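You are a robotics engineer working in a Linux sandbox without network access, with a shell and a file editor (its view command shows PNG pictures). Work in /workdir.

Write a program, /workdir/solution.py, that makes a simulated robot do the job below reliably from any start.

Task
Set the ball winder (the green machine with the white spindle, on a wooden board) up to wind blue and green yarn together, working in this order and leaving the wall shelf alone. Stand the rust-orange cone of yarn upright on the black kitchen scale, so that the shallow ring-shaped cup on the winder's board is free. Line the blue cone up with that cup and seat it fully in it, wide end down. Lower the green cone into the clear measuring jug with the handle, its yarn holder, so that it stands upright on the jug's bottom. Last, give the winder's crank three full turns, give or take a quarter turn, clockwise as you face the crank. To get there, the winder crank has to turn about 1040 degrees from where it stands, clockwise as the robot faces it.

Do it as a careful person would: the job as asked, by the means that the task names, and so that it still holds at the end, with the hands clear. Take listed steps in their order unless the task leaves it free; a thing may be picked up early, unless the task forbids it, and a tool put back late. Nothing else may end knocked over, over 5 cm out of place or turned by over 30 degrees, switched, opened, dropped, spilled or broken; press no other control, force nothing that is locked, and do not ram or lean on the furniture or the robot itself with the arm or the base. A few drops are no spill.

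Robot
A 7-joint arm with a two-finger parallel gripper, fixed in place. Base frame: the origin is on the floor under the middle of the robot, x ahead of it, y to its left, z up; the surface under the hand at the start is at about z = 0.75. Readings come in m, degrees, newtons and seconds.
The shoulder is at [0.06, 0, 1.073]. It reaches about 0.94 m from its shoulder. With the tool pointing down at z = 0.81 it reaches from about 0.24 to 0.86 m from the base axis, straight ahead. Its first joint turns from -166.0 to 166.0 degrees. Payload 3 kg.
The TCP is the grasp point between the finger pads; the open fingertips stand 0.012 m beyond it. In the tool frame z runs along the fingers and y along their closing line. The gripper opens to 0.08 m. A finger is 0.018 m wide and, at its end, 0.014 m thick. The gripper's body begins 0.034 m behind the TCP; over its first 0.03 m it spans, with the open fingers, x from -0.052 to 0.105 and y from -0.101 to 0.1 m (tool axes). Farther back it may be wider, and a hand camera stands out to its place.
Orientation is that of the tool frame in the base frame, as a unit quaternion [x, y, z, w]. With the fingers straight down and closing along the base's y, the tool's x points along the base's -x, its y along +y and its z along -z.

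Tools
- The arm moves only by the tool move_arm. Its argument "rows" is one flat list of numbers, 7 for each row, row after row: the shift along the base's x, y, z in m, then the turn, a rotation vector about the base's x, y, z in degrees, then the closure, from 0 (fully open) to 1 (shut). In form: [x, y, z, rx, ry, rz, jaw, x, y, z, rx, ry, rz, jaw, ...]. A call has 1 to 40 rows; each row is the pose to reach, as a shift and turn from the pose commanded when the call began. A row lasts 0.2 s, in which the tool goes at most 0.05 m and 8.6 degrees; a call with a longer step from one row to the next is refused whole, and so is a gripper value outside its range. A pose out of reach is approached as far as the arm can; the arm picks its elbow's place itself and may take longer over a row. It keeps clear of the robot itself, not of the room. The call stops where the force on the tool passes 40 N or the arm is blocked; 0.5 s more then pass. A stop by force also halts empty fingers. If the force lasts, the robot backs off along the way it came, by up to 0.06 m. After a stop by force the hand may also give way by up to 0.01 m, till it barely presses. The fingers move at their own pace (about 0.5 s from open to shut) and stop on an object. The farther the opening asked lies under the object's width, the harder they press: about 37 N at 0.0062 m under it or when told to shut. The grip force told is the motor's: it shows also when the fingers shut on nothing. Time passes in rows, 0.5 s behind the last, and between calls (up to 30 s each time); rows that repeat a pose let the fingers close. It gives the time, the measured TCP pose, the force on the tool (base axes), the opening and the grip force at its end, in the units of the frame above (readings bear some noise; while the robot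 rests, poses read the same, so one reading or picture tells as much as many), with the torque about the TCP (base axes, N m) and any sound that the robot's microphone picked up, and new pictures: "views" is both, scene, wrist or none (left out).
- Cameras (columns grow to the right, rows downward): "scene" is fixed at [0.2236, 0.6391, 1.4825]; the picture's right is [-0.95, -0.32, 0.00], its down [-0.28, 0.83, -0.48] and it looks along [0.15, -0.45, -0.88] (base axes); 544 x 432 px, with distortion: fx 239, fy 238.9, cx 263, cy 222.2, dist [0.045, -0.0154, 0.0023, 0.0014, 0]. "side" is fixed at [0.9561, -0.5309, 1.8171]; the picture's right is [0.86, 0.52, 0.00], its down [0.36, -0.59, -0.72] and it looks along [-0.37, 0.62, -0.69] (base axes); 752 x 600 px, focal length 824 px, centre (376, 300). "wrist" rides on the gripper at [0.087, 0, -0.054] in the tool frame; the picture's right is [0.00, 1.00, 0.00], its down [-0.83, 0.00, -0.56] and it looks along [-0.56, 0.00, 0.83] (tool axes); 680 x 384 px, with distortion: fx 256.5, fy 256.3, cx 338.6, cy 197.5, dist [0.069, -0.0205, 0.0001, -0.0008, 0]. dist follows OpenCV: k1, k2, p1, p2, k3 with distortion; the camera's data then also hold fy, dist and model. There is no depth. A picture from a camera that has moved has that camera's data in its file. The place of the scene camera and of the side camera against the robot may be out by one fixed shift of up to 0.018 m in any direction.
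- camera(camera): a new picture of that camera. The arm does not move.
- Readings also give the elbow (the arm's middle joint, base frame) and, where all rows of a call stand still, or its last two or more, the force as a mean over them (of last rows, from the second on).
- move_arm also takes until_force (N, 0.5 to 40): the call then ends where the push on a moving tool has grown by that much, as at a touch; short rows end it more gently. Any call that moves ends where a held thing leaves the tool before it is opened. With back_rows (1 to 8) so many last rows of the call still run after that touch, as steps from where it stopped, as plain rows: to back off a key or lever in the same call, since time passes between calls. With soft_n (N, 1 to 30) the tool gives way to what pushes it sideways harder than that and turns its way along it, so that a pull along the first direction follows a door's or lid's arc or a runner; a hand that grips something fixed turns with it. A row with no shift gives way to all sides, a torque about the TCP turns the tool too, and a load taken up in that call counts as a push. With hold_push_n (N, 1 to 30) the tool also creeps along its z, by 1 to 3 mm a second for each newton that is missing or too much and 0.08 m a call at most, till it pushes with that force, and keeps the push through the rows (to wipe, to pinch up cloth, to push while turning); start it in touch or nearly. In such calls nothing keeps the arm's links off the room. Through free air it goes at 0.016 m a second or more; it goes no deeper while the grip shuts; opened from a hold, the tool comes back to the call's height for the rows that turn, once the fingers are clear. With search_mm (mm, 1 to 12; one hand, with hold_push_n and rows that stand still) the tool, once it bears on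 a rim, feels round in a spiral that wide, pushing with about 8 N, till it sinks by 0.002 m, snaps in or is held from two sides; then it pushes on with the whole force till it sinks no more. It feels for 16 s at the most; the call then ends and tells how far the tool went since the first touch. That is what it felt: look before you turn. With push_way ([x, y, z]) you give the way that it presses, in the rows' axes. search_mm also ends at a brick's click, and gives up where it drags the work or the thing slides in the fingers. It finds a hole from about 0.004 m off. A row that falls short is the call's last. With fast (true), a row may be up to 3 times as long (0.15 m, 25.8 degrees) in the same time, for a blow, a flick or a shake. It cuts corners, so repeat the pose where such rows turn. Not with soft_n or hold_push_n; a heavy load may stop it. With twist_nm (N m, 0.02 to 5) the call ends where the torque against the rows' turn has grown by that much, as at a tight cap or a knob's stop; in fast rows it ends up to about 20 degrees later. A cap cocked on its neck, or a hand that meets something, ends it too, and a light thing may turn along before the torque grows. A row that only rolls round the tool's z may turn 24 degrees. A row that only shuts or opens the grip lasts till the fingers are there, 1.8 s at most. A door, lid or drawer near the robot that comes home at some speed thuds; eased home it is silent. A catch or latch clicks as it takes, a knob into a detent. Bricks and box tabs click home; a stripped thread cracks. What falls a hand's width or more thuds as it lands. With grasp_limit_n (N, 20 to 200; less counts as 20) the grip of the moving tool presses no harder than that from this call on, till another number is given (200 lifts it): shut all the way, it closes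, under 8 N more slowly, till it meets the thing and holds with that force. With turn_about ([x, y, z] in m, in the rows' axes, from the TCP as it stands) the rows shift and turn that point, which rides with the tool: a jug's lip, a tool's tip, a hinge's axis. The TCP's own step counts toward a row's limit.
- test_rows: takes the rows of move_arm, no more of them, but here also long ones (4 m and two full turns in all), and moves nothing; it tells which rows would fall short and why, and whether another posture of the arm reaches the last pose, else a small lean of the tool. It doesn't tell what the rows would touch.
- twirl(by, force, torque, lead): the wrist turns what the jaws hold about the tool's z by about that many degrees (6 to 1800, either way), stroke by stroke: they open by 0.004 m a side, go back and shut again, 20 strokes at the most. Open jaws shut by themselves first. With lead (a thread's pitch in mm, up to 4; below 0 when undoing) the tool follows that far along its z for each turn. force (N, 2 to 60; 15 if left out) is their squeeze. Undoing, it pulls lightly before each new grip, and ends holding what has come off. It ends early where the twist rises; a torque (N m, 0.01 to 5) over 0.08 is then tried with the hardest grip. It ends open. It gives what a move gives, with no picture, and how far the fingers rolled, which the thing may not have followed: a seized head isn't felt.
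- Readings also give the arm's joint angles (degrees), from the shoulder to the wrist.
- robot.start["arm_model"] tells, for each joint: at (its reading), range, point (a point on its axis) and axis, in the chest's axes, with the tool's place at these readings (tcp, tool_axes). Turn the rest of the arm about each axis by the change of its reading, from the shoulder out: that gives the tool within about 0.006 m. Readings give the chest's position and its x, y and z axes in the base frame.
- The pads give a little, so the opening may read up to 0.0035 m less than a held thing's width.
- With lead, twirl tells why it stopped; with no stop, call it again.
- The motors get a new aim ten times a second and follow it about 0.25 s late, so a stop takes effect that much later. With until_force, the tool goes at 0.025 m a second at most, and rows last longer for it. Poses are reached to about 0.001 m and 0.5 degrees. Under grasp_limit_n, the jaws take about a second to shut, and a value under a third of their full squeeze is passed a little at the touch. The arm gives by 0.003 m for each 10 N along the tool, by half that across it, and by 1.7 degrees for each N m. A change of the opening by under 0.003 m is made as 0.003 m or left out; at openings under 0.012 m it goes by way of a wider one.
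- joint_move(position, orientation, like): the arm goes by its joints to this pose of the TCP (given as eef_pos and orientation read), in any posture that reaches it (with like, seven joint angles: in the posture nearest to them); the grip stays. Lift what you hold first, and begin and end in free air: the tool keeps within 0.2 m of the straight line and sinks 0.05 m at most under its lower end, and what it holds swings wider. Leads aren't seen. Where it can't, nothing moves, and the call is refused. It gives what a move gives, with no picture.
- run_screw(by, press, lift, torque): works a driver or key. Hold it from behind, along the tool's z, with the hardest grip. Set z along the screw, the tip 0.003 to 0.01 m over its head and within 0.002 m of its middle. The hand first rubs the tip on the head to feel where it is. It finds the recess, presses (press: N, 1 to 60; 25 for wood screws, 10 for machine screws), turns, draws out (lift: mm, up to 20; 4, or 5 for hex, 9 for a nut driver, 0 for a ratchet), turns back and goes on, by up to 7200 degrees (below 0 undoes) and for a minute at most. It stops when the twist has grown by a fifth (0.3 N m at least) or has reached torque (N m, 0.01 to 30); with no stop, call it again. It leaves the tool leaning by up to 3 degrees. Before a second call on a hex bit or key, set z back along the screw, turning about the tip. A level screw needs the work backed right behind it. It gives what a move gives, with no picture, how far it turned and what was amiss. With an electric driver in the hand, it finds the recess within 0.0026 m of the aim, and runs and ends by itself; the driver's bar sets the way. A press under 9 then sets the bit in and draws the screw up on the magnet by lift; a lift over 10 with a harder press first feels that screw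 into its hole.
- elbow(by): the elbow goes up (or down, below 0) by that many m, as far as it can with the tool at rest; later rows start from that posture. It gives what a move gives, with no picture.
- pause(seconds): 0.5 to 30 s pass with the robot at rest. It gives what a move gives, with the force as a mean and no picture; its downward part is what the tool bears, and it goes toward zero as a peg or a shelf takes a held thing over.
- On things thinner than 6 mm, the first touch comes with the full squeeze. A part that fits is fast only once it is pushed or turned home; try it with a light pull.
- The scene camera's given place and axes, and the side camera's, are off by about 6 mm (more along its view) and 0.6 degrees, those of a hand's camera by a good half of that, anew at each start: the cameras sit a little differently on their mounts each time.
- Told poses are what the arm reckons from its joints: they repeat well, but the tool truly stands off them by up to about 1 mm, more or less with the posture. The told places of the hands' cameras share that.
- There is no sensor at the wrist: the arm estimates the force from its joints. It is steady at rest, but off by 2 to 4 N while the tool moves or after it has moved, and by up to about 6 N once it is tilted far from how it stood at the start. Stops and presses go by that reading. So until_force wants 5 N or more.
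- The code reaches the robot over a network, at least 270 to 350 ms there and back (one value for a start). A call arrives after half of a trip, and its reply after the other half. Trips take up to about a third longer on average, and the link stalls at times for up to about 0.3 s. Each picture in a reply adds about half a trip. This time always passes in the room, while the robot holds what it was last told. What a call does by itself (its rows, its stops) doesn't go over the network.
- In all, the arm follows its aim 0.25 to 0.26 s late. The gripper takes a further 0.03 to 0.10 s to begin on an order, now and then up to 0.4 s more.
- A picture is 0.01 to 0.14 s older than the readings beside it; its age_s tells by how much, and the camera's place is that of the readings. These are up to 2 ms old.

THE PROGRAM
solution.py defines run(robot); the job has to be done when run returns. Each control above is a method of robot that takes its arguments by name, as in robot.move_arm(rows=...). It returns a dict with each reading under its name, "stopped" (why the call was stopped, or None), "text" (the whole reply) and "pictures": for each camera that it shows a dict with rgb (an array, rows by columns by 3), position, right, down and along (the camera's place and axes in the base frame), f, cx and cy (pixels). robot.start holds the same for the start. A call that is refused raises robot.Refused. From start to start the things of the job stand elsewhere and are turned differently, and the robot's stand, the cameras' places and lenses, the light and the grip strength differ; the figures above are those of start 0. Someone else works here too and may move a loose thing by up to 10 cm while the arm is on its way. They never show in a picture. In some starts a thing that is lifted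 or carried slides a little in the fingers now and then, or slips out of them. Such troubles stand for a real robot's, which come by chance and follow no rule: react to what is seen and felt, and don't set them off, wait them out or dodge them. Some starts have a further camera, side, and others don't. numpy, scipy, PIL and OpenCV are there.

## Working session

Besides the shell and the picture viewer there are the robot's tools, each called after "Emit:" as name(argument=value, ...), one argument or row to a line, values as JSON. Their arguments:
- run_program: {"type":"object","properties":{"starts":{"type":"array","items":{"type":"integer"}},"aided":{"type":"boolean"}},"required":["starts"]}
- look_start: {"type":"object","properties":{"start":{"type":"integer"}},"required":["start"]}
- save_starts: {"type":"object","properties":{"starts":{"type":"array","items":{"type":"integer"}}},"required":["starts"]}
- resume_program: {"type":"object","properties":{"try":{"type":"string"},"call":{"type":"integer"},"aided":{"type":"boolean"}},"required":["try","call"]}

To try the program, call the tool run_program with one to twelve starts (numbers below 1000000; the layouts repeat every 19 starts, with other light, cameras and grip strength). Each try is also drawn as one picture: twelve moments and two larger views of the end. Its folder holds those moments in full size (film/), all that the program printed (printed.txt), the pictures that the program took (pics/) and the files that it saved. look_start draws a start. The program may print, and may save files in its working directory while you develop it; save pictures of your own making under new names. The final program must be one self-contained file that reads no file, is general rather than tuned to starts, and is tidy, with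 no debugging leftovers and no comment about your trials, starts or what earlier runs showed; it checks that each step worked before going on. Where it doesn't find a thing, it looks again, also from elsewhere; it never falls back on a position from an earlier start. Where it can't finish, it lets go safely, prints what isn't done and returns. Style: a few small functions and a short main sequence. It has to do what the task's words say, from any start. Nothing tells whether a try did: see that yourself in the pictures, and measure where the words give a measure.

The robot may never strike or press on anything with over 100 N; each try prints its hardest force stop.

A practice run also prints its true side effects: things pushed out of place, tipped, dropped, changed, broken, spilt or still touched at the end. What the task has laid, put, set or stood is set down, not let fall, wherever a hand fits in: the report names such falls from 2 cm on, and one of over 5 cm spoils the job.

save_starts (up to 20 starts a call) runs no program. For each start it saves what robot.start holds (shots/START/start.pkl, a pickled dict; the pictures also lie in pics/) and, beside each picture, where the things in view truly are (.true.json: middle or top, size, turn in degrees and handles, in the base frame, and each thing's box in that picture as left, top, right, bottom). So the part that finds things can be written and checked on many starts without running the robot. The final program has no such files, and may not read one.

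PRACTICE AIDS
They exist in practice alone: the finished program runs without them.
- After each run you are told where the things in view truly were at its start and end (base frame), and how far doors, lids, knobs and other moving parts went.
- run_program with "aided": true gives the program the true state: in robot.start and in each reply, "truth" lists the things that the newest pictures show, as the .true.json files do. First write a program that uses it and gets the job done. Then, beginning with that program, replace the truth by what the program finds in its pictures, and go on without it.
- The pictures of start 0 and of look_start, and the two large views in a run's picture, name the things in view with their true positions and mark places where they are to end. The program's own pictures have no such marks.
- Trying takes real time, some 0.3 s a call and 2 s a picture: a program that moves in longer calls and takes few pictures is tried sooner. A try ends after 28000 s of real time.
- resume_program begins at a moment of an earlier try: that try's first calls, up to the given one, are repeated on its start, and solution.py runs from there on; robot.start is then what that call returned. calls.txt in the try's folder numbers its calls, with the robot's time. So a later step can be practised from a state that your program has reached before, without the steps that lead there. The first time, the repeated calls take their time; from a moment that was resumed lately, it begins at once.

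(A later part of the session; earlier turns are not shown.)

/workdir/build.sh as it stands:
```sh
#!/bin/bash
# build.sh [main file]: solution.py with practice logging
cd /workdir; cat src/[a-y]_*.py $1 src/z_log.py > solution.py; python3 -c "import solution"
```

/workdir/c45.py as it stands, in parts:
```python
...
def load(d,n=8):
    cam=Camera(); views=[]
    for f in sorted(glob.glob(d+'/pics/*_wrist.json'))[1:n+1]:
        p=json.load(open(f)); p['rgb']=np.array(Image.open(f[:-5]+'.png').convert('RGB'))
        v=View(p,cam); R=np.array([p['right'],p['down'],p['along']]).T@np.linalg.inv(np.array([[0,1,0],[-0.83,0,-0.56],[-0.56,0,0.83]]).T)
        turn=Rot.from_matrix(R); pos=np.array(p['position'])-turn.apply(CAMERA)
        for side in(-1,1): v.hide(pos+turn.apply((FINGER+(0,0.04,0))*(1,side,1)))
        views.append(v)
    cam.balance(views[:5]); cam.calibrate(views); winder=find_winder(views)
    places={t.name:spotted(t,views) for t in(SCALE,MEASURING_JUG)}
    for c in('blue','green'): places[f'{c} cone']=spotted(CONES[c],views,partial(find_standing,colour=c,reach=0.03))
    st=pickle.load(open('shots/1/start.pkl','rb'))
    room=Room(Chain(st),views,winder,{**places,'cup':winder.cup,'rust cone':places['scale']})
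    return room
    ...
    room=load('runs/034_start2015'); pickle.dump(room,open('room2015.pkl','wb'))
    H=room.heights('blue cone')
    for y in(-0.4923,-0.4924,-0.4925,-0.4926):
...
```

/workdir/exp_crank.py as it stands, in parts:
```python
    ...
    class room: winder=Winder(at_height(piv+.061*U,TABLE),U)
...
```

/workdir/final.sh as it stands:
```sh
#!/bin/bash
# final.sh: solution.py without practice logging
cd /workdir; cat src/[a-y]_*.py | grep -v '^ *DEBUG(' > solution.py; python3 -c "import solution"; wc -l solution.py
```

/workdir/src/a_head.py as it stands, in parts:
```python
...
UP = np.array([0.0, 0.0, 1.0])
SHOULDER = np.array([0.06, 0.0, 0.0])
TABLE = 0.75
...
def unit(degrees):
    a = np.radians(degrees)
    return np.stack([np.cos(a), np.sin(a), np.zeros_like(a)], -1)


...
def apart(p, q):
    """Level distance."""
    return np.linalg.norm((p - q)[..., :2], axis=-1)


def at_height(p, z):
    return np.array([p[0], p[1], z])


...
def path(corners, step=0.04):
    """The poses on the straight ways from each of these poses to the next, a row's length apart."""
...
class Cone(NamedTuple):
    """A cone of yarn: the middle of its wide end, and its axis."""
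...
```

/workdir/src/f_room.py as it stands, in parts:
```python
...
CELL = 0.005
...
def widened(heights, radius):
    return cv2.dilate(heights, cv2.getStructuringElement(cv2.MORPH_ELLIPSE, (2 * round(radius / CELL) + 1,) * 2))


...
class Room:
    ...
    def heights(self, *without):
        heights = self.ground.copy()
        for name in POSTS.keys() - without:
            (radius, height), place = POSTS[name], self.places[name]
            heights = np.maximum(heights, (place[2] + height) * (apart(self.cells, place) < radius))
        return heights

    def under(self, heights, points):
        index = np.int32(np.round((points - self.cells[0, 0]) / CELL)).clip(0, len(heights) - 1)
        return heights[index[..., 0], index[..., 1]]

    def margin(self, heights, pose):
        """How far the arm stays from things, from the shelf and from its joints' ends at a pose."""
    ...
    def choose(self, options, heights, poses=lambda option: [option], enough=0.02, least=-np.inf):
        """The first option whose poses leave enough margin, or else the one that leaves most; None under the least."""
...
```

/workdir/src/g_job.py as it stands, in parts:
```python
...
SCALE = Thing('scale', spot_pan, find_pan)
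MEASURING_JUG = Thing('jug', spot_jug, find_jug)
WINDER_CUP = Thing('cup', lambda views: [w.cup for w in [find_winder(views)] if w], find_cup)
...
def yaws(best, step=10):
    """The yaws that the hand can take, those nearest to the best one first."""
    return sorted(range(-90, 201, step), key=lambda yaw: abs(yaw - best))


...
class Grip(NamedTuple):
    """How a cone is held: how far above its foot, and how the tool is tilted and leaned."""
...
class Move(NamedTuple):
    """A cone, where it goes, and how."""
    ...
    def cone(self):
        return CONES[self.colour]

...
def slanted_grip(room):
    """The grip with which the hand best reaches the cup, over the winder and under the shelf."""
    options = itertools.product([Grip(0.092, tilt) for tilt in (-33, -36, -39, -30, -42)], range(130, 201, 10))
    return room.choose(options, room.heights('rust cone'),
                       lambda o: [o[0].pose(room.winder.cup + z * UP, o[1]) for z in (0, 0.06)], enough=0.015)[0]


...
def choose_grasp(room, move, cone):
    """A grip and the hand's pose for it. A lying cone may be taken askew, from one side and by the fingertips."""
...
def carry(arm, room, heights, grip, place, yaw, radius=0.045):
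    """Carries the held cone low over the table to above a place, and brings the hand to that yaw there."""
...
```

```bash
cd /workdir; ./build.sh; cat > c47.py <<'EOF'
from c45 import *
rng=np.random.default_rng(int(sys.argv[1]))
class A:
    slid=0
    def __init__(s,pose): s.position,s.turn=pose; s.way=None
    @property
    def pose(s): return s.position,s.turn
    def follow(s,p,step=0.04): s.way=path([s.pose,*p],0.01); s.corners=p; return True
bad=n=0; worst=[]
for d in sorted(glob.glob('runs/03[34]_start20*'))[int(sys.argv[1])::2]:
    try: room=load(d)
    except Exception as e: print(d,'load',repr(e)[:60]); continue
    g=slanted_grip(room); base=dict(room.places)
    moves=[Move('rust',SCALE,0.04,g),Move('blue',WINDER_CUP,0.011,g),Move('green',MEASURING_JUG,0.014,Grip(0.101,0),0,0.055)]
    for k in range(6):
        m=moves[k%3]; room.places=dict(base)
        if m.colour=='rust': room.places['rust cone']=base['cup']
        if m.colour=='green': room.places['blue cone']=base['cup']
        H=room.heights(m.cone.name); foot=room.places[m.cone.name]
        if m.colour!='rust' or k>2:
            for _ in range(200):
                f=at_height(foot+rng.uniform(0,0.1 if m.colour!='rust' else 0.35)*unit(rng.uniform(0,360)),TABLE)
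                if room.under(widened(H,0.04),f)<=TABLE and 0.26<apart(f,SHOULDER)<0.85: foot=f; break
        foot=np.r_[np.round(foot[:2]/CELL)*CELL+CELL/2*rng.integers(0,2,2),foot[2]].round(4); room.places[m.cone.name]=foot
        grip,pose=choose_grasp(room,m,Cone(foot)); n+=1
        if grip!=m.grip: print(d[-4:],m.colour,foot.round(3),'grip',grip); continue
        place=room.places[m.target.name]; arm=A((pose[0].round(4),pose[1]))
        yaw=room.choose(yaws(m.yaw),room.heights(m.cone.name,m.target.name),lambda y:[grip.pose(place+z*UP,y) for z in(0,0.04)])
        if not carry(arm,room,H,grip,place,yaw): print(d[-4:],m.colour,foot.round(3),'no way'); bad+=1; continue
        P=np.array([p for p,_ in arm.way]); far=apart(P,P[0])>0.02
        clear=(P[:,2]-grip.height-room.under(widened(H,0.036),P))[far].min()
        hand=min(room.margin(H,p) for p in arm.way[::3]); step=max(apart(a[0],b[0]) for a,b in zip(arm.corners,arm.corners[1:]))
        worst.append((clear,hand,step))
        if clear<0.015 or hand<-0.005 or step>0.07: print(d[-4:],m.colour,foot.round(3),'clear %.3f hand %.3f step %.3f'%(clear,hand,step)); bad+=1
w=np.array(worst); print('cases',n,'flagged',bad,'min clear',w[:,0].min().round(3),'min hand',w[:,1].min().round(3),'max step',w[:,2].max().round(3))
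EOF
export OMP_NUM_THREADS=1 OPENBLAS_NUM_THREADS=1; (timeout 560 python3 c47.py 0 > o1.txt 2>&1 &  timeout 560 python3 c47.py 1 > o2.txt 2>&1; wait); cat o1.txt o2.txt | cut -c1-140
```

```text
cases 60 flagged 0 min clear 0.035 min hand 0.004 max step 0.053
cases 54 flagged 0 min clear 0.035 min hand 0.006 max step 0.052
```

```bash
cd /workdir; ./final.sh; cp solution.py v/final_040.py; grep -c DEBUG solution.py; awk 'length>120' solution.py | wc -l; diff v/final_034.py solution.py
```

```text
1059 solution.py
0
0
655c655
<         way, around = [start], grid(np.zeros(3), CELL, CELL).reshape(-1, 3)
---
>         way, around = [self.under(self.cells, start)], grid(np.zeros(3), CELL, CELL).reshape(-1, 3)
670c670
<         toll = index[0] + 0.2 * off + 500 * np.maximum(0.012 - margins, 0)
---
>         toll = index[0] + 0.2 * off + 500 * np.maximum(0.012 - margins, 0) + 1000 * (margins <= -0.012)
938c938
<     held, radius = (Grip(0.04, 180 - pitch, lean), 0.1) if lying else (grip, 0.045)
---
>     held, radius = (Grip(0.02, 180 - pitch, lean), 0.1) if lying else (grip, 0.045)
```

Emit:
run_program(
  starts=[30001,30002,30003,30004,30005,30006,30007,30008,30009,30010],
)

```text
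start 30001: the program ran to its end; ended at 457 s after 209 calls; force stops 0; side effects: none; picture: runs/040_start30001/film.png
truly, at the start (base frame, m): cone of yarn middle [0.859, 0.392, 0.825], turned -45.0 degrees; kitchen scale pan top [0.338, 0.663, 0.768], turned -45.0 degrees; cone of yarn middle [0.441, 0.088, 0.809], turned -84.0 degrees; cone cup of the ball winder top [0.859, 0.392, 0.766], turned -45.0 degrees; cone of yarn middle [0.314, 0.161, 0.809], turned 14.0 degrees; dye jug top [0.211, 0.442, 0.754], turned 119.0 degrees; winder crank middle [0.689, 0.196, 0.83], turned to 40.0 degrees (shut 0.0, open 360.0); counter key middle [0.578, 0.27, 0.807], slid to -0.0 (shut 0.0, open 0.005); number wheel middle [0.56, 0.283, 0.777], turned to -0.0 degrees (shut 0.0, open 360.0); row counter middle [0.566, 0.283, 0.775], turned -45.0 degrees; index card middle [0.421, 0.449, 0.75], turned -45.0 degrees; measuring jug middle [0.204, 0.455, 0.822], turned 119.0 degrees; stirring stick middle [0.719, 0.433, 1.235], turned -45.0 degrees; winder spindle middle [0.753, 0.286, 0.838], turned to 200.0 degrees (shut 0.0, open 360.0); kitchen scale tare button middle [0.303, 0.551, 0.769], slid to -0.0 (shut 0.0, open 0.002); weaving comb middle [0.672, 0.403, 0.755], turned -45.0 degrees
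truly, at the end (base frame, m): cone of yarn middle [0.339, 0.663, 0.827], turned -64.0 degrees; kitchen scale pan top [0.338, 0.663, 0.768], turned -45.0 degrees; cone of yarn middle [0.86, 0.394, 0.825], turned 0.0 degrees; cone cup of the ball winder top [0.859, 0.392, 0.766], turned -45.0 degrees; cone of yarn middle [0.212, 0.443, 0.813], turned 106.0 degrees; dye jug top [0.212, 0.442, 0.754], turned 119.0 degrees; winder crank middle [0.681, 0.204, 0.836], turned to 1095.0 degrees (shut 0.0, open 360.0); winder spindle middle [0.753, 0.286, 0.838], turned to 5474.9 degrees (shut 0.0, open 360.0); counter key middle [0.578, 0.27, 0.807], slid to -0.0 (shut 0.0, open 0.005); lap loom middle [0.933, 0.141, 0.767], turned -45.0 degrees; row counter middle [0.566, 0.283, 0.775], turned -45.0 degrees; number wheel middle [0.56, 0.283, 0.777], turned to -0.0 degrees (shut 0.0, open 360.0); yellow weft row middle [0.942, 0.15, 0.781], slid to 0.06 (shut 0.0, open 0.09); weaving comb middle [0.672, 0.403, 0.755], turned -45.0 degrees; stirring stick middle [0.719, 0.433, 1.235], turned -45.0 degrees; rubber stamp middle [0.643, 0.516, 0.789], turned -45.0 degrees
truly, parts that move: winder crank turns from 0 (shut) to 360 (open) degrees: 40 at the start, 40 to 1095 on the way, 1095 at the end; counter key slides from 0 (shut) to 5 (open) mm: -0 at the start, -0 to -0 on the way, -0 at the end; number wheel turns from 0 (shut) to 360 (open) degrees: -0 at the start, -0 to -0 on the way, -0 at the end; winder spindle turns from 0 (shut) to 360 (open) degrees: 200 at the start, 200 to 5474.9 on the way, 5474.9 at the end; kitchen scale tare button slides from 0 (shut) to 2 (open) mm: -0 at the start, -0 to -0 on the way, -0 at the end; mister trigger turns from 0 (shut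) to 20 (open) degrees: -0 at the start, -0 to -0 on the way, -0 at the end; yellow weft row slides from 0 (shut) to 90 (open) mm: 60 at the start, 60 to 60 on the way, 60 at the end; button box lid turns from 0 (shut) to 100 (open) degrees: -0 at the start, -0 to -0 on the way, -0 at the end
done: rust cone onto the scale
done: blue cone into the cup
the green cone slipped out of the fingers
done: green cone into the jug
done: three turns of the crank

start 30002: the program ran to its end; ended at 399 s after 175 calls; force stops 1, the hardest at 40 N; side effects: none; picture: runs/040_start30002/film.png
truly, at the start (base frame, m): cone of yarn middle [0.357, -0.824, 0.825], turned -135.0 degrees; kitchen scale pan top [0.628, -0.303, 0.768], turned -135.0 degrees; cone of yarn middle [0.091, -0.494, 0.809], turned -35.0 degrees; cone cup of the ball winder top [0.357, -0.824, 0.766], turned -135.0 degrees; cone of yarn middle [0.114, -0.285, 0.809], turned 128.0 degrees; dye jug top [0.365, -0.12, 0.754], turned 91.0 degrees; winder crank middle [0.161, -0.654, 0.83], turned to 40.0 degrees (shut 0.0, open 360.0); counter key middle [0.235, -0.543, 0.807], slid to -0.0 (shut 0.0, open 0.005); number wheel middle [0.248, -0.525, 0.777], turned to -0.0 degrees (shut 0.0, open 360.0); row counter middle [0.247, -0.53, 0.775], turned -135.0 degrees; stirring stick middle [0.398, -0.684, 1.235], turned -135.0 degrees; index card middle [0.414, -0.385, 0.75], turned -135.0 degrees; ink pad middle [0.523, -0.481, 0.758], turned -135.0 degrees; measuring jug middle [0.365, -0.106, 0.822], turned 91.0 degrees; winder spindle middle [0.251, -0.718, 0.838], turned to 200.0 degrees (shut 0.0, open 360.0); kitchen scale tare button middle [0.515, -0.268, 0.769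], slid to -0.0 (shut 0.0, open 0.002)
truly, at the end (base frame, m): cone of yarn middle [0.627, -0.303, 0.827], turned -105.0 degrees; kitchen scale pan top [0.628, -0.303, 0.768], turned -135.0 degrees; cone of yarn middle [0.357, -0.819, 0.825], turned 4.0 degrees; cone cup of the ball winder top [0.357, -0.824, 0.766], turned -135.0 degrees; cone of yarn middle [0.365, -0.122, 0.813], turned 15.0 degrees; dye jug top [0.365, -0.12, 0.754], turned 91.0 degrees; winder crank middle [0.168, -0.647, 0.836], turned to 1098.0 degrees (shut 0.0, open 360.0); winder spindle middle [0.251, -0.718, 0.838], turned to 5489.9 degrees (shut 0.0, open 360.0); counter key middle [0.235, -0.543, 0.807], slid to -0.0 (shut 0.0, open 0.005); lap loom middle [0.106, -0.898, 0.767], turned -135.0 degrees; row counter middle [0.247, -0.53, 0.775], turned -135.0 degrees; number wheel middle [0.248, -0.525, 0.777], turned to -0.0 degrees (shut 0.0, open 360.0); yellow weft row middle [0.115, -0.907, 0.781], slid to 0.06 (shut 0.0, open 0.09); weaving comb middle [0.368, -0.636, 0.755], turned -135.0 degrees; stirring stick middle [0.398, -0.684, 1.235], turned -135.0 degrees; rubber stamp middle [0.481, -0.608, 0.789], turned -135.0 degrees
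truly, parts that move: winder crank turns from 0 (shut) to 360 (open) degrees: 40 at the start, 40 to 1098 on the way, 1098 at the end; counter key slides from 0 (shut) to 5 (open) mm: -0 at the start, -0 to -0 on the way, -0 at the end; number wheel turns from 0 (shut) to 360 (open) degrees: -0 at the start, -0 to -0 on the way, -0 at the end; winder spindle turns from 0 (shut) to 360 (open) degrees: 200 at the start, 200 to 5489.9 on the way, 5489.9 at the end; kitchen scale tare button slides from 0 (shut) to 2 (open) mm: -0 at the start, -0 to -0 on the way, -0 at the end; carder feed roller turns from 0 (shut) to 360 (open) degrees: 0 at the start, 0 to 0 on the way, 0 at the end; mister trigger turns from 0 (shut) to 20 (open) degrees: -0 at the start, -0 to -0 on the way, -0 at the end; button box lid turns from 0 (shut) to 100 (open) degrees: -0 at the start, -0 to -0 on the way, -0 at the end
done: rust cone onto the scale
done: blue cone into the cup
done: green cone into the jug
done: three turns of the crank

start 30003: the program ran to its end; ended at 414 s after 179 calls; force stops 1, the hardest at 40 N; side effects: none; picture: runs/040_start30003/film.png
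truly, at the start (base frame, m): cone of yarn middle [0.935, -0.08, 0.825], turned -90.0 degrees; kitchen scale pan top [0.758, 0.48, 0.768], turned -90.0 degrees; cone of yarn middle [0.417, 0.212, 0.809], turned 18.0 degrees; cone cup of the ball winder top [0.935, -0.08, 0.766], turned -90.0 degrees; cone of yarn middle [0.576, 0.181, 0.809], turned -54.0 degrees; dye jug top [0.484, 0.454, 0.754], turned 176.0 degrees; winder crank middle [0.676, -0.099, 0.83], turned to 40.0 degrees (shut 0.0, open 360.0); counter key middle [0.65, 0.032, 0.807], slid to -0.0 (shut 0.0, open 0.005); stirring stick middle [0.865, 0.047, 1.235], turned -90.0 degrees; number wheel middle [0.646, 0.054, 0.777], turned to -0.0 degrees (shut 0.0, open 360.0); row counter middle [0.65, 0.05, 0.775], turned -90.0 degrees; index card middle [0.665, 0.27, 0.75], turned -90.0 degrees
truly, at the end (base frame, m): cone of yarn middle [0.764, 0.491, 0.827], turned -100.0 degrees; kitchen scale pan top [0.758, 0.48, 0.768], turned -90.0 degrees; cone of yarn middle [0.936, -0.077, 0.825], turned 50.0 degrees; cone cup of the ball winder top [0.935, -0.08, 0.766], turned -90.0 degrees; cone of yarn middle [0.484, 0.452, 0.813], turned -77.0 degrees; dye jug top [0.484, 0.454, 0.754], turned 176.0 degrees; winder crank middle [0.676, -0.089, 0.836], turned to 1097.6 degrees (shut 0.0, open 360.0); winder spindle middle [0.785, -0.08, 0.838], turned to 5488.2 degrees (shut 0.0, open 360.0); counter key middle [0.65, 0.032, 0.807], slid to -0.0 (shut 0.0, open 0.005); lap loom middle [0.81, -0.31, 0.767], turned -90.0 degrees; row counter middle [0.65, 0.05, 0.775], turned -90.0 degrees; number wheel middle [0.646, 0.054, 0.777], turned to -0.0 degrees (shut 0.0, open 360.0); yellow weft row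 middle [0.822, -0.31, 0.781], slid to 0.06 (shut 0.0, open 0.09); stirring stick middle [0.865, 0.047, 1.235], turned -90.0 degrees; weaving comb middle [0.81, 0.06, 0.755], turned -90.0 degrees; tape measure middle [0.94, -0.1, 1.263], turned -90.0 degrees
truly, parts that move: winder crank turns from 0 (shut) to 360 (open) degrees: 40 at the start, 40 to 1097.6 on the way, 1097.6 at the end; counter key slides from 0 (shut) to 5 (open) mm: -0 at the start, -0 to -0 on the way, -0 at the end; number wheel turns from 0 (shut) to 360 (open) degrees: -0 at the start, -0 to -0 on the way, -0 at the end; kitchen scale tare button slides from 0 (shut) to 2 (open) mm: -0 at the start, -0 to -0 on the way, -0 at the end; winder spindle turns from 0 (shut) to 360 (open) degrees: 200 at the start, 200 to 5488.2 on the way, 5488.2 at the end; mister trigger turns from 0 (shut) to 20 (open) degrees: -0 at the start, -0 to -0 on the way, -0 at the end; yellow weft row slides from 0 (shut) to 90 (open) mm: 60 at the start, 60 to 60 on the way, 60 at the end; carder feed roller turns from 0 (shut) to 360 (open) degrees: 0 at the start, 0 to 0 on the way, 0 at the end
done: rust cone onto the scale
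done: blue cone into the cup
done: green cone into the jug
done: three turns of the crank

start 30004: the program ran to its end; ended at 372 s after 166 calls; force stops 0; side effects: none; picture: runs/040_start30004/film.png
truly, at the start (base frame, m): cone of yarn middle [0.859, 0.392, 0.825], turned -45.0 degrees; kitchen scale pan top [0.338, 0.663, 0.768], turned -45.0 degrees; cone of yarn middle [0.535, 0.161, 0.809], turned 79.0 degrees; cone cup of the ball winder top [0.859, 0.392, 0.766], turned -45.0 degrees; cone of yarn middle [0.296, 0.212, 0.809], turned -111.0 degrees; dye jug top [0.157, 0.416, 0.754], turned -132.0 degrees; winder crank middle [0.689, 0.196, 0.83], turned to 40.0 degrees (shut 0.0, open 360.0); counter key middle [0.578, 0.27, 0.807], slid to -0.0 (shut 0.0, open 0.005); measuring jug middle [0.147, 0.405, 0.822], turned -132.0 degrees; number wheel middle [0.56, 0.283, 0.777], turned to -0.0 degrees (shut 0.0, open 360.0); index card middle [0.421, 0.449, 0.75], turned -45.0 degrees; row counter middle [0.566, 0.283, 0.775], turned -45.0 degrees; stirring stick middle [0.719, 0.433, 1.235], turned -45.0 degrees; kitchen scale tare button middle [0.303, 0.551, 0.769], slid to -0.0 (shut 0.0, open 0.002); ink pad middle [0.516, 0.558, 0.758], turned -45.0 degrees
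truly, at the end (base frame, m): cone of yarn middle [0.34, 0.663, 0.827], turned -64.0 degrees; kitchen scale pan top [0.338, 0.663, 0.768], turned -45.0 degrees; cone of yarn middle [0.86, 0.392, 0.825], turned 156.0 degrees; cone cup of the ball winder top [0.859, 0.392, 0.766], turned -45.0 degrees; cone of yarn middle [0.157, 0.417, 0.813], turned 14.0 degrees; dye jug top [0.157, 0.416, 0.754], turned -132.0 degrees; winder crank middle [0.684, 0.202, 0.835], turned to 1101.9 degrees (shut 0.0, open 360.0); winder spindle middle [0.753, 0.286, 0.838], turned to 5509.7 degrees (shut 0.0, open 360.0); counter key middle [0.578, 0.27, 0.807], slid to -0.0 (shut 0.0, open 0.005); lap loom middle [0.933, 0.141, 0.767], turned -45.0 degrees; row counter middle [0.566, 0.283, 0.775], turned -45.0 degrees; number wheel middle [0.56, 0.283, 0.777], turned to -0.0 degrees (shut 0.0, open 360.0); yellow weft row middle [0.942, 0.15, 0.781], slid to 0.06 (shut 0.0, open 0.09); weaving comb middle [0.672, 0.403, 0.755], turned -45.0 degrees; stirring stick middle [0.719, 0.433, 1.235], turned -45.0 degrees; rubber stamp middle [0.643, 0.516, 0.789], turned -45.0 degrees
truly, parts that move: winder crank turns from 0 (shut) to 360 (open) degrees: 40 at the start, 40 to 1101.9 on the way, 1101.9 at the end; counter key slides from 0 (shut) to 5 (open) mm: -0 at the start, -0 to -0 on the way, -0 at the end; number wheel turns from 0 (shut) to 360 (open) degrees: -0 at the start, -0 to -0 on the way, -0 at the end; kitchen scale tare button slides from 0 (shut) to 2 (open) mm: -0 at the start, -0 to -0 on the way, -0 at the end; mister trigger turns from 0 (shut) to 20 (open) degrees: -0 at the start, -0 to -0 on the way, -0 at the end; winder spindle turns from 0 (shut) to 360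 (open) degrees: 200 at the start, 200 to 5509.7 on the way, 5509.7 at the end; yellow weft row slides from 0 (shut) to 90 (open) mm: 60 at the start, 60 to 60 on the way, 60 at the end; button box lid turns from 0 (shut) to 100 (open) degrees: -0 at the start, -0 to -0 on the way, -0 at the end
done: rust cone onto the scale
done: blue cone into the cup
done: green cone into the jug
done: three turns of the crank

start 30005: the program ran to its end; ended at 397 s after 169 calls; force stops 0; side effects: none; picture: runs/040_start30005/film.png
truly, at the start (base frame, m): cone of yarn middle [0.788, 0.463, 0.825], turned -45.0 degrees; kitchen scale pan top [0.267, 0.734, 0.768], turned -45.0 degrees; cone of yarn middle [0.532, 0.221, 0.809], turned -147.0 degrees; cone cup of the ball winder top [0.788, 0.463, 0.766], turned -45.0 degrees; cone of yarn middle [0.112, 0.357, 0.809], turned 154.0 degrees; dye jug top [0.271, 0.424, 0.754], turned -70.0 degrees; winder crank middle [0.619, 0.267, 0.83], turned to 40.0 degrees (shut 0.0, open 360.0); measuring jug middle [0.276, 0.41, 0.822], turned -70.0 degrees; index card middle [0.35, 0.52, 0.75], turned -45.0 degrees; kitchen scale tare button middle [0.233, 0.622, 0.769], slid to -0.0 (shut 0.0, open 0.002); counter key middle [0.508, 0.341, 0.807], slid to -0.0 (shut 0.0, open 0.005); number wheel middle [0.489, 0.354, 0.777], turned to -0.0 degrees (shut 0.0, open 360.0); row counter middle [0.495, 0.354, 0.775], turned -45.0 degrees; ink pad middle [0.445, 0.629, 0.758], turned -45.0 degrees; stirring stick middle [0.649, 0.504, 1.235], turned -45.0 degrees; kitchen scale middle [0.255, 0.721, 0.759], turned -45.0 degrees
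truly, at the end (base frame, m): cone of yarn middle [0.271, 0.732, 0.827], turned -63.0 degrees; kitchen scale pan top [0.267, 0.734, 0.768], turned -45.0 degrees; cone of yarn middle [0.787, 0.464, 0.825], turned -100.0 degrees; cone cup of the ball winder top [0.788, 0.463, 0.766], turned -45.0 degrees; cone of yarn middle [0.271, 0.422, 0.813], turned 126.0 degrees; dye jug top [0.271, 0.424, 0.754], turned -70.0 degrees; winder crank middle [0.611, 0.274, 0.836], turned to 1096.2 degrees (shut 0.0, open 360.0); winder spindle middle [0.682, 0.357, 0.838], turned to 5480.8 degrees (shut 0.0, open 360.0); counter key middle [0.508, 0.341, 0.807], slid to -0.0 (shut 0.0, open 0.005); lap loom middle [0.863, 0.212, 0.767], turned -45.0 degrees; row counter middle [0.495, 0.354, 0.775], turned -45.0 degrees; number wheel middle [0.489, 0.354, 0.777], turned to -0.0 degrees (shut 0.0, open 360.0); yellow weft row middle [0.872, 0.221, 0.781], slid to 0.06 (shut 0.0, open 0.09); stirring stick middle [0.649, 0.504, 1.235], turned -45.0 degrees; weaving comb middle [0.601, 0.474, 0.755], turned -45.0 degrees; tape measure middle [0.806, 0.452, 1.263], turned -45.0 degrees
truly, parts that move: winder crank turns from 0 (shut) to 360 (open) degrees: 40 at the start, 40 to 1096.2 on the way, 1096.2 at the end; kitchen scale tare button slides from 0 (shut) to 2 (open) mm: -0 at the start, -0 to -0 on the way, -0 at the end; counter key slides from 0 (shut) to 5 (open) mm: -0 at the start, -0 to -0 on the way, -0 at the end; number wheel turns from 0 (shut) to 360 (open) degrees: -0 at the start, -0 to -0 on the way, -0 at the end; winder spindle turns from 0 (shut) to 360 (open) degrees: 200 at the start, 200 to 5480.8 on the way, 5480.8 at the end; mister trigger turns from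 0 (shut) to 20 (open) degrees: -0 at the start, -0 to -0 on the way, -0 at the end; carder feed roller turns from 0 (shut) to 360 (open) degrees: 0 at the start, 0 to 0 on the way, 0 at the end; yellow weft row slides from 0 (shut) to 90 (open) mm: 60 at the start, 60 to 60 on the way, 60 at the end
done: rust cone onto the scale
done: blue cone into the cup
done: green cone into the jug
done: three turns of the crank

start 30006: the program ran to its end; ended at 514 s after 227 calls; force stops 0; side effects: none; picture: runs/040_start30006/film.png
truly, at the start (base frame, m): cone of yarn middle [0.859, 0.393, 0.825], turned -45.0 degrees; kitchen scale pan top [0.338, 0.663, 0.768], turned -45.0 degrees; cone of yarn middle [0.444, 0.044, 0.809], turned -115.0 degrees; cone cup of the ball winder top [0.859, 0.393, 0.766], turned -45.0 degrees; cone of yarn middle [0.371, 0.244, 0.809], turned 52.0 degrees; dye jug top [0.233, 0.316, 0.754], turned 172.0 degrees; winder crank middle [0.689, 0.196, 0.83], turned to 40.0 degrees (shut 0.0, open 360.0); measuring jug middle [0.218, 0.318, 0.822], turned 172.0 degrees; kitchen scale tare button middle [0.303, 0.551, 0.769], slid to -0.0 (shut 0.0, open 0.002); sponge middle [0.021, 0.502, 0.766]; index card middle [0.421, 0.449, 0.75], turned -45.0 degrees; kitchen scale middle [0.325, 0.651, 0.759], turned -45.0 degrees; ink pad middle [0.516, 0.559, 0.758], turned -45.0 degrees; wire drum brush middle [-0.032, 0.682, 0.761], turned -45.0 degrees
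truly, at the end (base frame, m): cone of yarn middle [0.339, 0.662, 0.827], turned -64.0 degrees; kitchen scale pan top [0.338, 0.663, 0.768], turned -45.0 degrees; cone of yarn middle [0.859, 0.391, 0.825], turned -28.0 degrees; cone cup of the ball winder top [0.859, 0.393, 0.766], turned -45.0 degrees; cone of yarn middle [0.231, 0.317, 0.813], turned 95.0 degrees; winder crank middle [0.682, 0.204, 0.836], turned to 1096.9 degrees (shut 0.0, open 360.0); winder spindle middle [0.753, 0.287, 0.838], turned to 5484.3 degrees (shut 0.0, open 360.0); counter key middle [0.578, 0.27, 0.807], slid to -0.0 (shut 0.0, open 0.005); lap loom middle [0.933, 0.142, 0.767], turned -45.0 degrees; row counter middle [0.566, 0.283, 0.775], turned -45.0 degrees; number wheel middle [0.56, 0.283, 0.777], turned to -0.0 degrees (shut 0.0, open 360.0); yellow weft row middle [0.942, 0.151, 0.781], slid to 0.06 (shut 0.0, open 0.09); weaving comb middle [0.672, 0.403, 0.755], turned -45.0 degrees; stirring stick middle [0.719, 0.433, 1.235], turned -45.0 degrees; folded calico middle [0.993, -0.11, 0.755], its own corners [[0.883, -0.09, 0.753], [1.009, -0.218, 0.754], [1.015, -0.215, 0.759], [0.887, -0.089, 0.759]], 54% lying open; rubber stamp middle [0.643, 0.516, 0.789], turned -45.0 degrees
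truly, parts that move: winder crank turns from 0 (shut) to 360 (open) degrees: 40 at the start, 40 to 1096.9 on the way, 1096.9 at the end; kitchen scale tare button slides from 0 (shut) to 2 (open) mm: -0 at the start, -0 to -0 on the way, -0 at the end; counter key slides from 0 (shut) to 5 (open) mm: -0 at the start, -0 to -0 on the way, -0 at the end; number wheel turns from 0 (shut) to 360 (open) degrees: -0 at the start, -0 to -0 on the way, -0 at the end; winder spindle turns from 0 (shut) to 360 (open) degrees: 200 at the start, 200 to 5484.3 on the way, 5484.3 at the end; carder feed roller turns from 0 (shut) to 360 (open) degrees: 0 at the start, 0 to 0 on the way, 0 at the end; carder drum crank turns from 0 (shut) to 360 (open) degrees: 0 at the start, 0 to 0 on the way, 0 at the end; yellow weft row slides from 0 (shut) to 90 (open) mm: 60 at the start, 60 to 60 on the way, 60 at the end
done: rust cone onto the scale
the blue cone slipped out of the fingers
the blue cone slipped out of the fingers
done: blue cone into the cup
done: green cone into the jug
done: three turns of the crank

start 30007: the program ran to its end; ended at 432 s after 196 calls; force stops 0; side effects: none; picture: runs/040_start30007/film.png
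truly, at the start (base frame, m): cone of yarn middle [0.835, 0.02, 0.825], turned -90.0 degrees; kitchen scale pan top [0.658, 0.58, 0.768], turned -90.0 degrees; cone of yarn middle [0.41, 0.221, 0.809], turned -132.0 degrees; cone cup of the ball winder top [0.835, 0.02, 0.766], turned -90.0 degrees; cone of yarn middle [0.359, 0.334, 0.809], turned 143.0 degrees; dye jug top [0.399, 0.549, 0.754], turned 173.0 degrees; winder crank middle [0.576, 0.001, 0.83], turned to 40.0 degrees (shut 0.0, open 360.0); winder spindle middle [0.685, 0.02, 0.838], turned to 200.0 degrees (shut 0.0, open 360.0); lap loom middle [0.71, -0.21, 0.767], turned -90.0 degrees; counter key middle [0.55, 0.132, 0.807], slid to -0.0 (shut 0.0, open 0.005); yellow weft row middle [0.722, -0.21, 0.781], slid to 0.06 (shut 0.0, open 0.09); number wheel middle [0.546, 0.154, 0.777], turned to -0.0 degrees (shut 0.0, open 360.0); row counter middle [0.55, 0.15, 0.775], turned -90.0 degrees; stirring stick middle [0.765, 0.147, 1.235], turned -90.0 degrees; folded calico middle [0.574, -0.43, 0.755], its own corners [[0.511, -0.338, 0.753], [0.509, -0.518, 0.754], [0.515, -0.52, 0.759], [0.514, -0.34, 0.759]], 54% lying open; tape measure middle [0.84, 0.0, 1.263], turned -90.0 degrees
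truly, at the end (base frame, m): cone of yarn middle [0.658, 0.579, 0.827], turned -8.0 degrees; kitchen scale pan top [0.658, 0.58, 0.768], turned -90.0 degrees; cone of yarn middle [0.835, 0.02, 0.825], turned -163.0 degrees; cone cup of the ball winder top [0.835, 0.02, 0.766], turned -90.0 degrees; cone of yarn middle [0.392, 0.549, 0.813], turned 71.0 degrees; dye jug top [0.399, 0.549, 0.754], turned 173.0 degrees; winder crank middle [0.576, 0.013, 0.837], turned to 1093.6 degrees (shut 0.0, open 360.0); winder spindle middle [0.685, 0.02, 0.838], turned to 5467.8 degrees (shut 0.0, open 360.0); counter key middle [0.55, 0.132, 0.807], slid to -0.0 (shut 0.0, open 0.005); lap loom middle [0.71, -0.21, 0.767], turned -90.0 degrees; row counter middle [0.55, 0.15, 0.775], turned -90.0 degrees; number wheel middle [0.546, 0.154, 0.777], turned to -0.0 degrees (shut 0.0, open 360.0); yellow weft row middle [0.722, -0.21, 0.781], slid to 0.06 (shut 0.0, open 0.09); weaving comb middle [0.71, 0.16, 0.755], turned -90.0 degrees; stirring stick middle [0.765, 0.147, 1.235], turned -90.0 degrees; rubber stamp middle [0.77, 0.26, 0.789], turned -90.0 degrees
truly, parts that move: winder crank turns from 0 (shut) to 360 (open) degrees: 40 at the start, 40 to 1093.6 on the way, 1093.6 at the end; winder spindle turns from 0 (shut) to 360 (open) degrees: 200 at the start, 200 to 5467.8 on the way, 5467.8 at the end; counter key slides from 0 (shut) to 5 (open) mm: -0 at the start, -0 to -0 on the way, -0 at the end; yellow weft row slides from 0 (shut) to 90 (open) mm: 60 at the start, 60 to 60 on the way, 60 at the end; number wheel turns from 0 (shut) to 360 (open) degrees: -0 at the start, -0 to -0 on the way, -0 at the end; kitchen scale tare button slides from 0 (shut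) to 2 (open) mm: -0 at the start, -0 to -0 on the way, -0 at the end; button box lid turns from 0 (shut) to 100 (open) degrees: -0 at the start, -0 to -0 on the way, -0 at the end; mister trigger turns from 0 (shut) to 20 (open) degrees: -0 at the start, -0 to -0 on the way, -0 at the end
the rust cone slipped out of the fingers
done: rust cone onto the scale
done: blue cone into the cup
done: green cone into the jug
done: three turns of the crank

start 30008: the program ran to its end; ended at 404 s after 176 calls; force stops 0; side effects: none; picture: runs/040_start30008/film.png
truly, at the start (base frame, m): cone of yarn middle [0.859, 0.392, 0.825], turned -45.0 degrees; kitchen scale pan top [0.338, 0.663, 0.768], turned -45.0 degrees; cone of yarn middle [0.569, 0.15, 0.809], turned 86.0 degrees; cone cup of the ball winder top [0.859, 0.392, 0.766], turned -45.0 degrees; cone of yarn middle [0.349, 0.298, 0.809], turned -86.0 degrees; dye jug top [0.158, 0.408, 0.754], turned -6.0 degrees; winder crank middle [0.689, 0.196, 0.83], turned to 40.0 degrees (shut 0.0, open 360.0); counter key middle [0.578, 0.27, 0.807], slid to -0.0 (shut 0.0, open 0.005); number wheel middle [0.56, 0.283, 0.777], turned to -0.0 degrees (shut 0.0, open 360.0); index card middle [0.421, 0.449, 0.75], turned -45.0 degrees; measuring jug middle [0.172, 0.406, 0.822], turned -6.0 degrees; row counter middle [0.566, 0.283, 0.775], turned -45.0 degrees; stirring stick middle [0.719, 0.433, 1.235], turned -45.0 degrees; kitchen scale tare button middle [0.303, 0.551, 0.769], slid to -0.0 (shut 0.0, open 0.002); ink pad middle [0.516, 0.558, 0.758], turned -45.0 degrees; wooden button box middle [0.771, 0.53, 1.25], turned -45.0 degrees
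truly, at the end (base frame, m): cone of yarn middle [0.339, 0.664, 0.827], turned -64.0 degrees; kitchen scale pan top [0.338, 0.663, 0.768], turned -45.0 degrees; cone of yarn middle [0.857, 0.392, 0.825], turned -114.0 degrees; cone cup of the ball winder top [0.859, 0.392, 0.766], turned -45.0 degrees; cone of yarn middle [0.155, 0.406, 0.813], turned 122.0 degrees; dye jug top [0.158, 0.408, 0.754], turned -6.0 degrees; winder crank middle [0.682, 0.203, 0.836], turned to 1096.1 degrees (shut 0.0, open 360.0); winder spindle middle [0.753, 0.286, 0.838], turned to 5480.7 degrees (shut 0.0, open 360.0); counter key middle [0.578, 0.27, 0.807], slid to -0.0 (shut 0.0, open 0.005); lap loom middle [0.933, 0.141, 0.767], turned -45.0 degrees; row counter middle [0.566, 0.283, 0.775], turned -45.0 degrees; number wheel middle [0.56, 0.283, 0.777], turned to -0.0 degrees (shut 0.0, open 360.0); yellow weft row middle [0.942, 0.15, 0.781], slid to 0.06 (shut 0.0, open 0.09); weaving comb middle [0.672, 0.403, 0.755], turned -45.0 degrees; stirring stick middle [0.719, 0.433, 1.235], turned -45.0 degrees; folded calico middle [0.993, -0.11, 0.755], its own corners [[0.883, -0.09, 0.753], [1.009, -0.219, 0.754], [1.015, -0.216, 0.759], [0.887, -0.089, 0.759]], 54% lying open
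truly, parts that move: winder crank turns from 0 (shut) to 360 (open) degrees: 40 at the start, 40 to 1096.1 on the way, 1096.1 at the end; counter key slides from 0 (shut) to 5 (open) mm: -0 at the start, -0 to -0 on the way, -0 at the end; number wheel turns from 0 (shut) to 360 (open) degrees: -0 at the start, -0 to -0 on the way, -0 at the end; kitchen scale tare button slides from 0 (shut) to 2 (open) mm: -0 at the start, -0 to -0 on the way, -0 at the end; mister trigger turns from 0 (shut) to 20 (open) degrees: -0 at the start, -0 to -0 on the way, -0 at the end; winder spindle turns from 0 (shut) to 360 (open) degrees: 200 at the start, 200 to 5480.7 on the way, 5480.7 at the end; carder feed roller turns from 0 (shut) to 360 (open) degrees: 0 at the start, 0 to 0 on the way, 0 at the end; yellow weft row slides from 0 (shut) to 90 (open) mm: 60 at the start, 60 to 60 on the way, 60 at the end
done: rust cone onto the scale
done: blue cone into the cup
done: green cone into the jug
done: three turns of the crank

start 30009: the program ran to its end; ended at 378 s after 165 calls; force stops 0; side effects: none; picture: runs/040_start30009/film.png
truly, at the start (base frame, m): cone of yarn middle [0.718, 0.534, 0.825], turned -45.0 degrees; kitchen scale pan top [0.196, 0.805, 0.768], turned -45.0 degrees; cone of yarn middle [0.39, 0.289, 0.809], turned 174.0 degrees; cone cup of the ball winder top [0.718, 0.534, 0.766], turned -45.0 degrees; cone of yarn middle [0.143, 0.369, 0.809], turned -23.0 degrees; dye jug top [0.01, 0.544, 0.754], turned 63.0 degrees; winder crank middle [0.548, 0.338, 0.83], turned to 40.0 degrees (shut 0.0, open 360.0); measuring jug middle [0.017, 0.557, 0.822], turned 63.0 degrees; sponge middle [-0.12, 0.643, 0.766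]
truly, at the end (base frame, m): cone of yarn middle [0.195, 0.806, 0.827], turned -54.0 degrees; kitchen scale pan top [0.196, 0.805, 0.768], turned -45.0 degrees; cone of yarn middle [0.717, 0.537, 0.825], turned -108.0 degrees; cone cup of the ball winder top [0.718, 0.534, 0.766], turned -45.0 degrees; cone of yarn middle [0.008, 0.546, 0.813], turned 114.0 degrees; dye jug top [0.01, 0.544, 0.754], turned 63.0 degrees; winder crank middle [0.539, 0.346, 0.836], turned to 1093.8 degrees (shut 0.0, open 360.0); winder spindle middle [0.611, 0.428, 0.838], turned to 5468.9 degrees (shut 0.0, open 360.0); counter key middle [0.437, 0.412, 0.807], slid to -0.0 (shut 0.0, open 0.005); lap loom middle [0.792, 0.283, 0.767], turned -45.0 degrees; row counter middle [0.424, 0.424, 0.775], turned -45.0 degrees; number wheel middle [0.418, 0.425, 0.777], turned to -0.0 degrees (shut 0.0, open 360.0); yellow weft row middle [0.801, 0.292, 0.781], slid to 0.06 (shut 0.0, open 0.09); stirring stick middle [0.578, 0.575, 1.235], turned -45.0 degrees; weaving comb middle [0.53, 0.545, 0.755], turned -45.0 degrees; rubber stamp middle [0.502, 0.658, 0.789], turned -45.0 degrees
truly, parts that move: winder crank turns from 0 (shut) to 360 (open) degrees: 40 at the start, 40 to 1093.8 on the way, 1093.8 at the end; counter key slides from 0 (shut) to 5 (open) mm: -0 at the start, -0 to -0 on the way, -0 at the end; number wheel turns from 0 (shut) to 360 (open) degrees: -0 at the start, -0 to -0 on the way, -0 at the end; kitchen scale tare button slides from 0 (shut) to 2 (open) mm: -0 at the start, -0 to -0 on the way, -0 at the end; winder spindle turns from 0 (shut) to 360 (open) degrees: 200 at the start, 200 to 5468.9 on the way, 5468.9 at the end; button box lid turns from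 0 (shut) to 100 (open) degrees: -0 at the start, -0 to -0 on the way, -0 at the end; carder feed roller turns from 0 (shut) to 360 (open) degrees: 0 at the start, 0 to 0 on the way, 0 at the end; carder drum crank turns from 0 (shut) to 360 (open) degrees: 0 at the start, 0 to 0 on the way, 0 at the end
done: rust cone onto the scale
done: blue cone into the cup
done: green cone into the jug
done: three turns of the crank

start 30010: the program ran to its end; ended at 394 s after 167 calls; force stops 0; side effects: none; picture: runs/040_start30010/film.png
truly, at the start (base frame, m): cone of yarn middle [0.859, 0.393, 0.825], turned -45.0 degrees; kitchen scale pan top [0.338, 0.663, 0.768], turned -45.0 degrees; cone of yarn middle [0.544, -0.054, 0.809], turned 127.0 degrees; cone cup of the ball winder top [0.859, 0.393, 0.766], turned -45.0 degrees; cone of yarn middle [0.461, 0.113, 0.809], turned -83.0 degrees; dye jug top [0.314, 0.28, 0.754], turned 169.0 degrees; winder crank middle [0.689, 0.196, 0.83], turned to 40.0 degrees (shut 0.0, open 360.0); measuring jug middle [0.299, 0.283, 0.822], turned 169.0 degrees; counter key middle [0.578, 0.27, 0.807], slid to -0.0 (shut 0.0, open 0.005); number wheel middle [0.56, 0.283, 0.777], turned to -0.0 degrees (shut 0.0, open 360.0); row counter middle [0.566, 0.283, 0.775], turned -45.0 degrees; winder spindle middle [0.753, 0.287, 0.838], turned to 200.0 degrees (shut 0.0, open 360.0); index card middle [0.421, 0.449, 0.75], turned -45.0 degrees; stirring stick middle [0.719, 0.433, 1.235], turned -45.0 degrees; weaving comb middle [0.672, 0.403, 0.755], turned -45.0 degrees
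truly, at the end (base frame, m): cone of yarn middle [0.341, 0.663, 0.827], turned -64.0 degrees; kitchen scale pan top [0.338, 0.663, 0.768], turned -45.0 degrees; cone of yarn middle [0.858, 0.392, 0.825], turned -132.0 degrees; cone cup of the ball winder top [0.859, 0.393, 0.766], turned -45.0 degrees; cone of yarn middle [0.312, 0.281, 0.813], turned 30.0 degrees; dye jug top [0.314, 0.28, 0.754], turned 169.0 degrees; winder crank middle [0.682, 0.203, 0.836], turned to 1098.3 degrees (shut 0.0, open 360.0); winder spindle middle [0.753, 0.287, 0.838], turned to 5491.3 degrees (shut 0.0, open 360.0); counter key middle [0.578, 0.27, 0.807], slid to -0.0 (shut 0.0, open 0.005); lap loom middle [0.933, 0.142, 0.767], turned -45.0 degrees; row counter middle [0.566, 0.283, 0.775], turned -45.0 degrees; number wheel middle [0.56, 0.283, 0.777], turned to -0.0 degrees (shut 0.0, open 360.0); yellow weft row middle [0.942, 0.151, 0.781], slid to 0.06 (shut 0.0, open 0.09); weaving comb middle [0.672, 0.403, 0.755], turned -45.0 degrees; stirring stick middle [0.719, 0.433, 1.235], turned -45.0 degrees; rubber stamp middle [0.643, 0.516, 0.789], turned -45.0 degrees
truly, parts that move: winder crank turns from 0 (shut) to 360 (open) degrees: 40 at the start, 40 to 1098.3 on the way, 1098.3 at the end; counter key slides from 0 (shut) to 5 (open) mm: -0 at the start, -0 to -0 on the way, -0 at the end; number wheel turns from 0 (shut) to 360 (open) degrees: -0 at the start, -0 to -0 on the way, -0 at the end; winder spindle turns from 0 (shut) to 360 (open) degrees: 200 at the start, 200 to 5491.3 on the way, 5491.3 at the end; kitchen scale tare button slides from 0 (shut) to 2 (open) mm: -0 at the start, -0 to -0 on the way, -0 at the end; carder feed roller turns from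 0 (shut) to 360 (open) degrees: 0 at the start, 0 to 0 on the way, 0 at the end; carder drum crank turns from 0 (shut) to 360 (open) degrees: 0 at the start, 0 to 0 on the way, 0 at the end; yellow weft row slides from 0 (shut) to 90 (open) mm: 60 at the start, 60 to 60 on the way, 60 at the end
done: rust cone onto the scale
done: blue cone into the cup
done: green cone into the jug
done: three turns of the crank
```

```bash
cd /workdir; ./build.sh; for s in 30002 30003; do sed -n '30,125p' runs/040_start$s/calls.txt | awk 'NR>1{printf "%s:%.1f%s ", $1,$2-t,substr($4,1,1)} {t=$2}'; echo; echo; done
```

```text
31:3.0j 32:3.4m 33:0.3c 34:3.8m 35:0.4c 36:2.0m 37:7.9m 38:0.4c 39:3.2m 40:1.9m 41:3.4m 42:2.1m 43:0.3c 44:2.0m 45:0.3c 46:2.4m 47:0.3c 48:2.8m 49:3.9j 50:3.0m 51:0.3c 52:3.5m 53:3.2j 54:1.6m 55:0.3c 56:2.3m 57:0.4c 58:3.3m 59:0.5c 60:3.8m 61:0.4c 62:2.0m 63:8.4m 64:0.4c 65:3.3m 66:1.9m 67:3.5m 68:4.4m 69:3.1j 70:3.0m 71:0.4c 72:2.2m 73:0.3c 74:3.6m 75:1.6j 76:2.7m 77:0.3c 78:3.7m 79:3.0j 80:1.6m 81:0.5c 82:2.0m 83:2.5j 84:1.6m 85:0.3c 86:2.5m 87:0.3c 88:2.7m 89:2.9j 90:2.3m 91:0.3c 92:3.9m 93:0.3c 94:2.1m 95:3.7m 96:9.1m 97:0.4c 98:8.8m 99:1.7m 100:3.5m 101:2.7m 102:1.9m 103:0.4c 104:1.9m 105:0.4c 106:2.5m 107:0.4c 108:2.5m 109:3.8j 110:2.4m 111:0.3c 112:2.4m 113:0.3c 114:2.1m 115:2.1m 116:2.1j 117:2.1j 118:2.3m 119:5.0m 120:2.8m 121:1.7m 122:2.8m 123:2.2m 124:2.7m 125:2.1m 

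31:0.3c 32:2.1m 33:9.9m 34:0.4c 35:3.9m 36:1.9m 37:3.4m 38:2.2m 39:0.3c 40:2.1m 41:0.4c 42:2.4m 43:0.4c 44:3.5m 45:3.3j 46:2.8m 47:0.3c 48:3.4m 49:2.0j 50:2.2j 51:1.7m 52:0.4c 53:2.3m 54:0.4c 55:3.4m 56:0.4c 57:3.9m 58:0.4c 59:2.1m 60:8.8m 61:0.4c 62:3.2m 63:1.8m 64:3.5m 65:3.7m 66:3.5j 67:2.9m 68:0.4c 69:2.0m 70:0.4c 71:2.9m 72:0.4c 73:5.3m 74:0.4c 75:3.2m 76:0.4c 77:2.0m 78:2.2j 79:1.7m 80:0.3c 81:2.5m 82:2.2j 83:2.1j 84:2.1m 85:0.4c 86:3.9m 87:0.4c 88:2.0m 89:4.7m 90:0.3c 91:3.2m 92:2.8m 93:0.4c 94:8.7m 95:1.7m 96:3.4m 97:2.6m 98:1.9m 99:0.4c 100:1.9m 101:0.5c 102:2.4m 103:0.4c 104:2.4m 105:2.2j 106:1.7m 107:0.3c 108:3.0m 109:0.3c 110:2.4m 111:2.3m 112:2.6j 113:2.1m 114:4.9m 115:2.9m 116:2.3m 117:2.8m 118:2.3m 119:2.7m 120:2.3m 121:2.6m 122:2.1m 123:2.8m 124:2.7m 125:2.8m 
```

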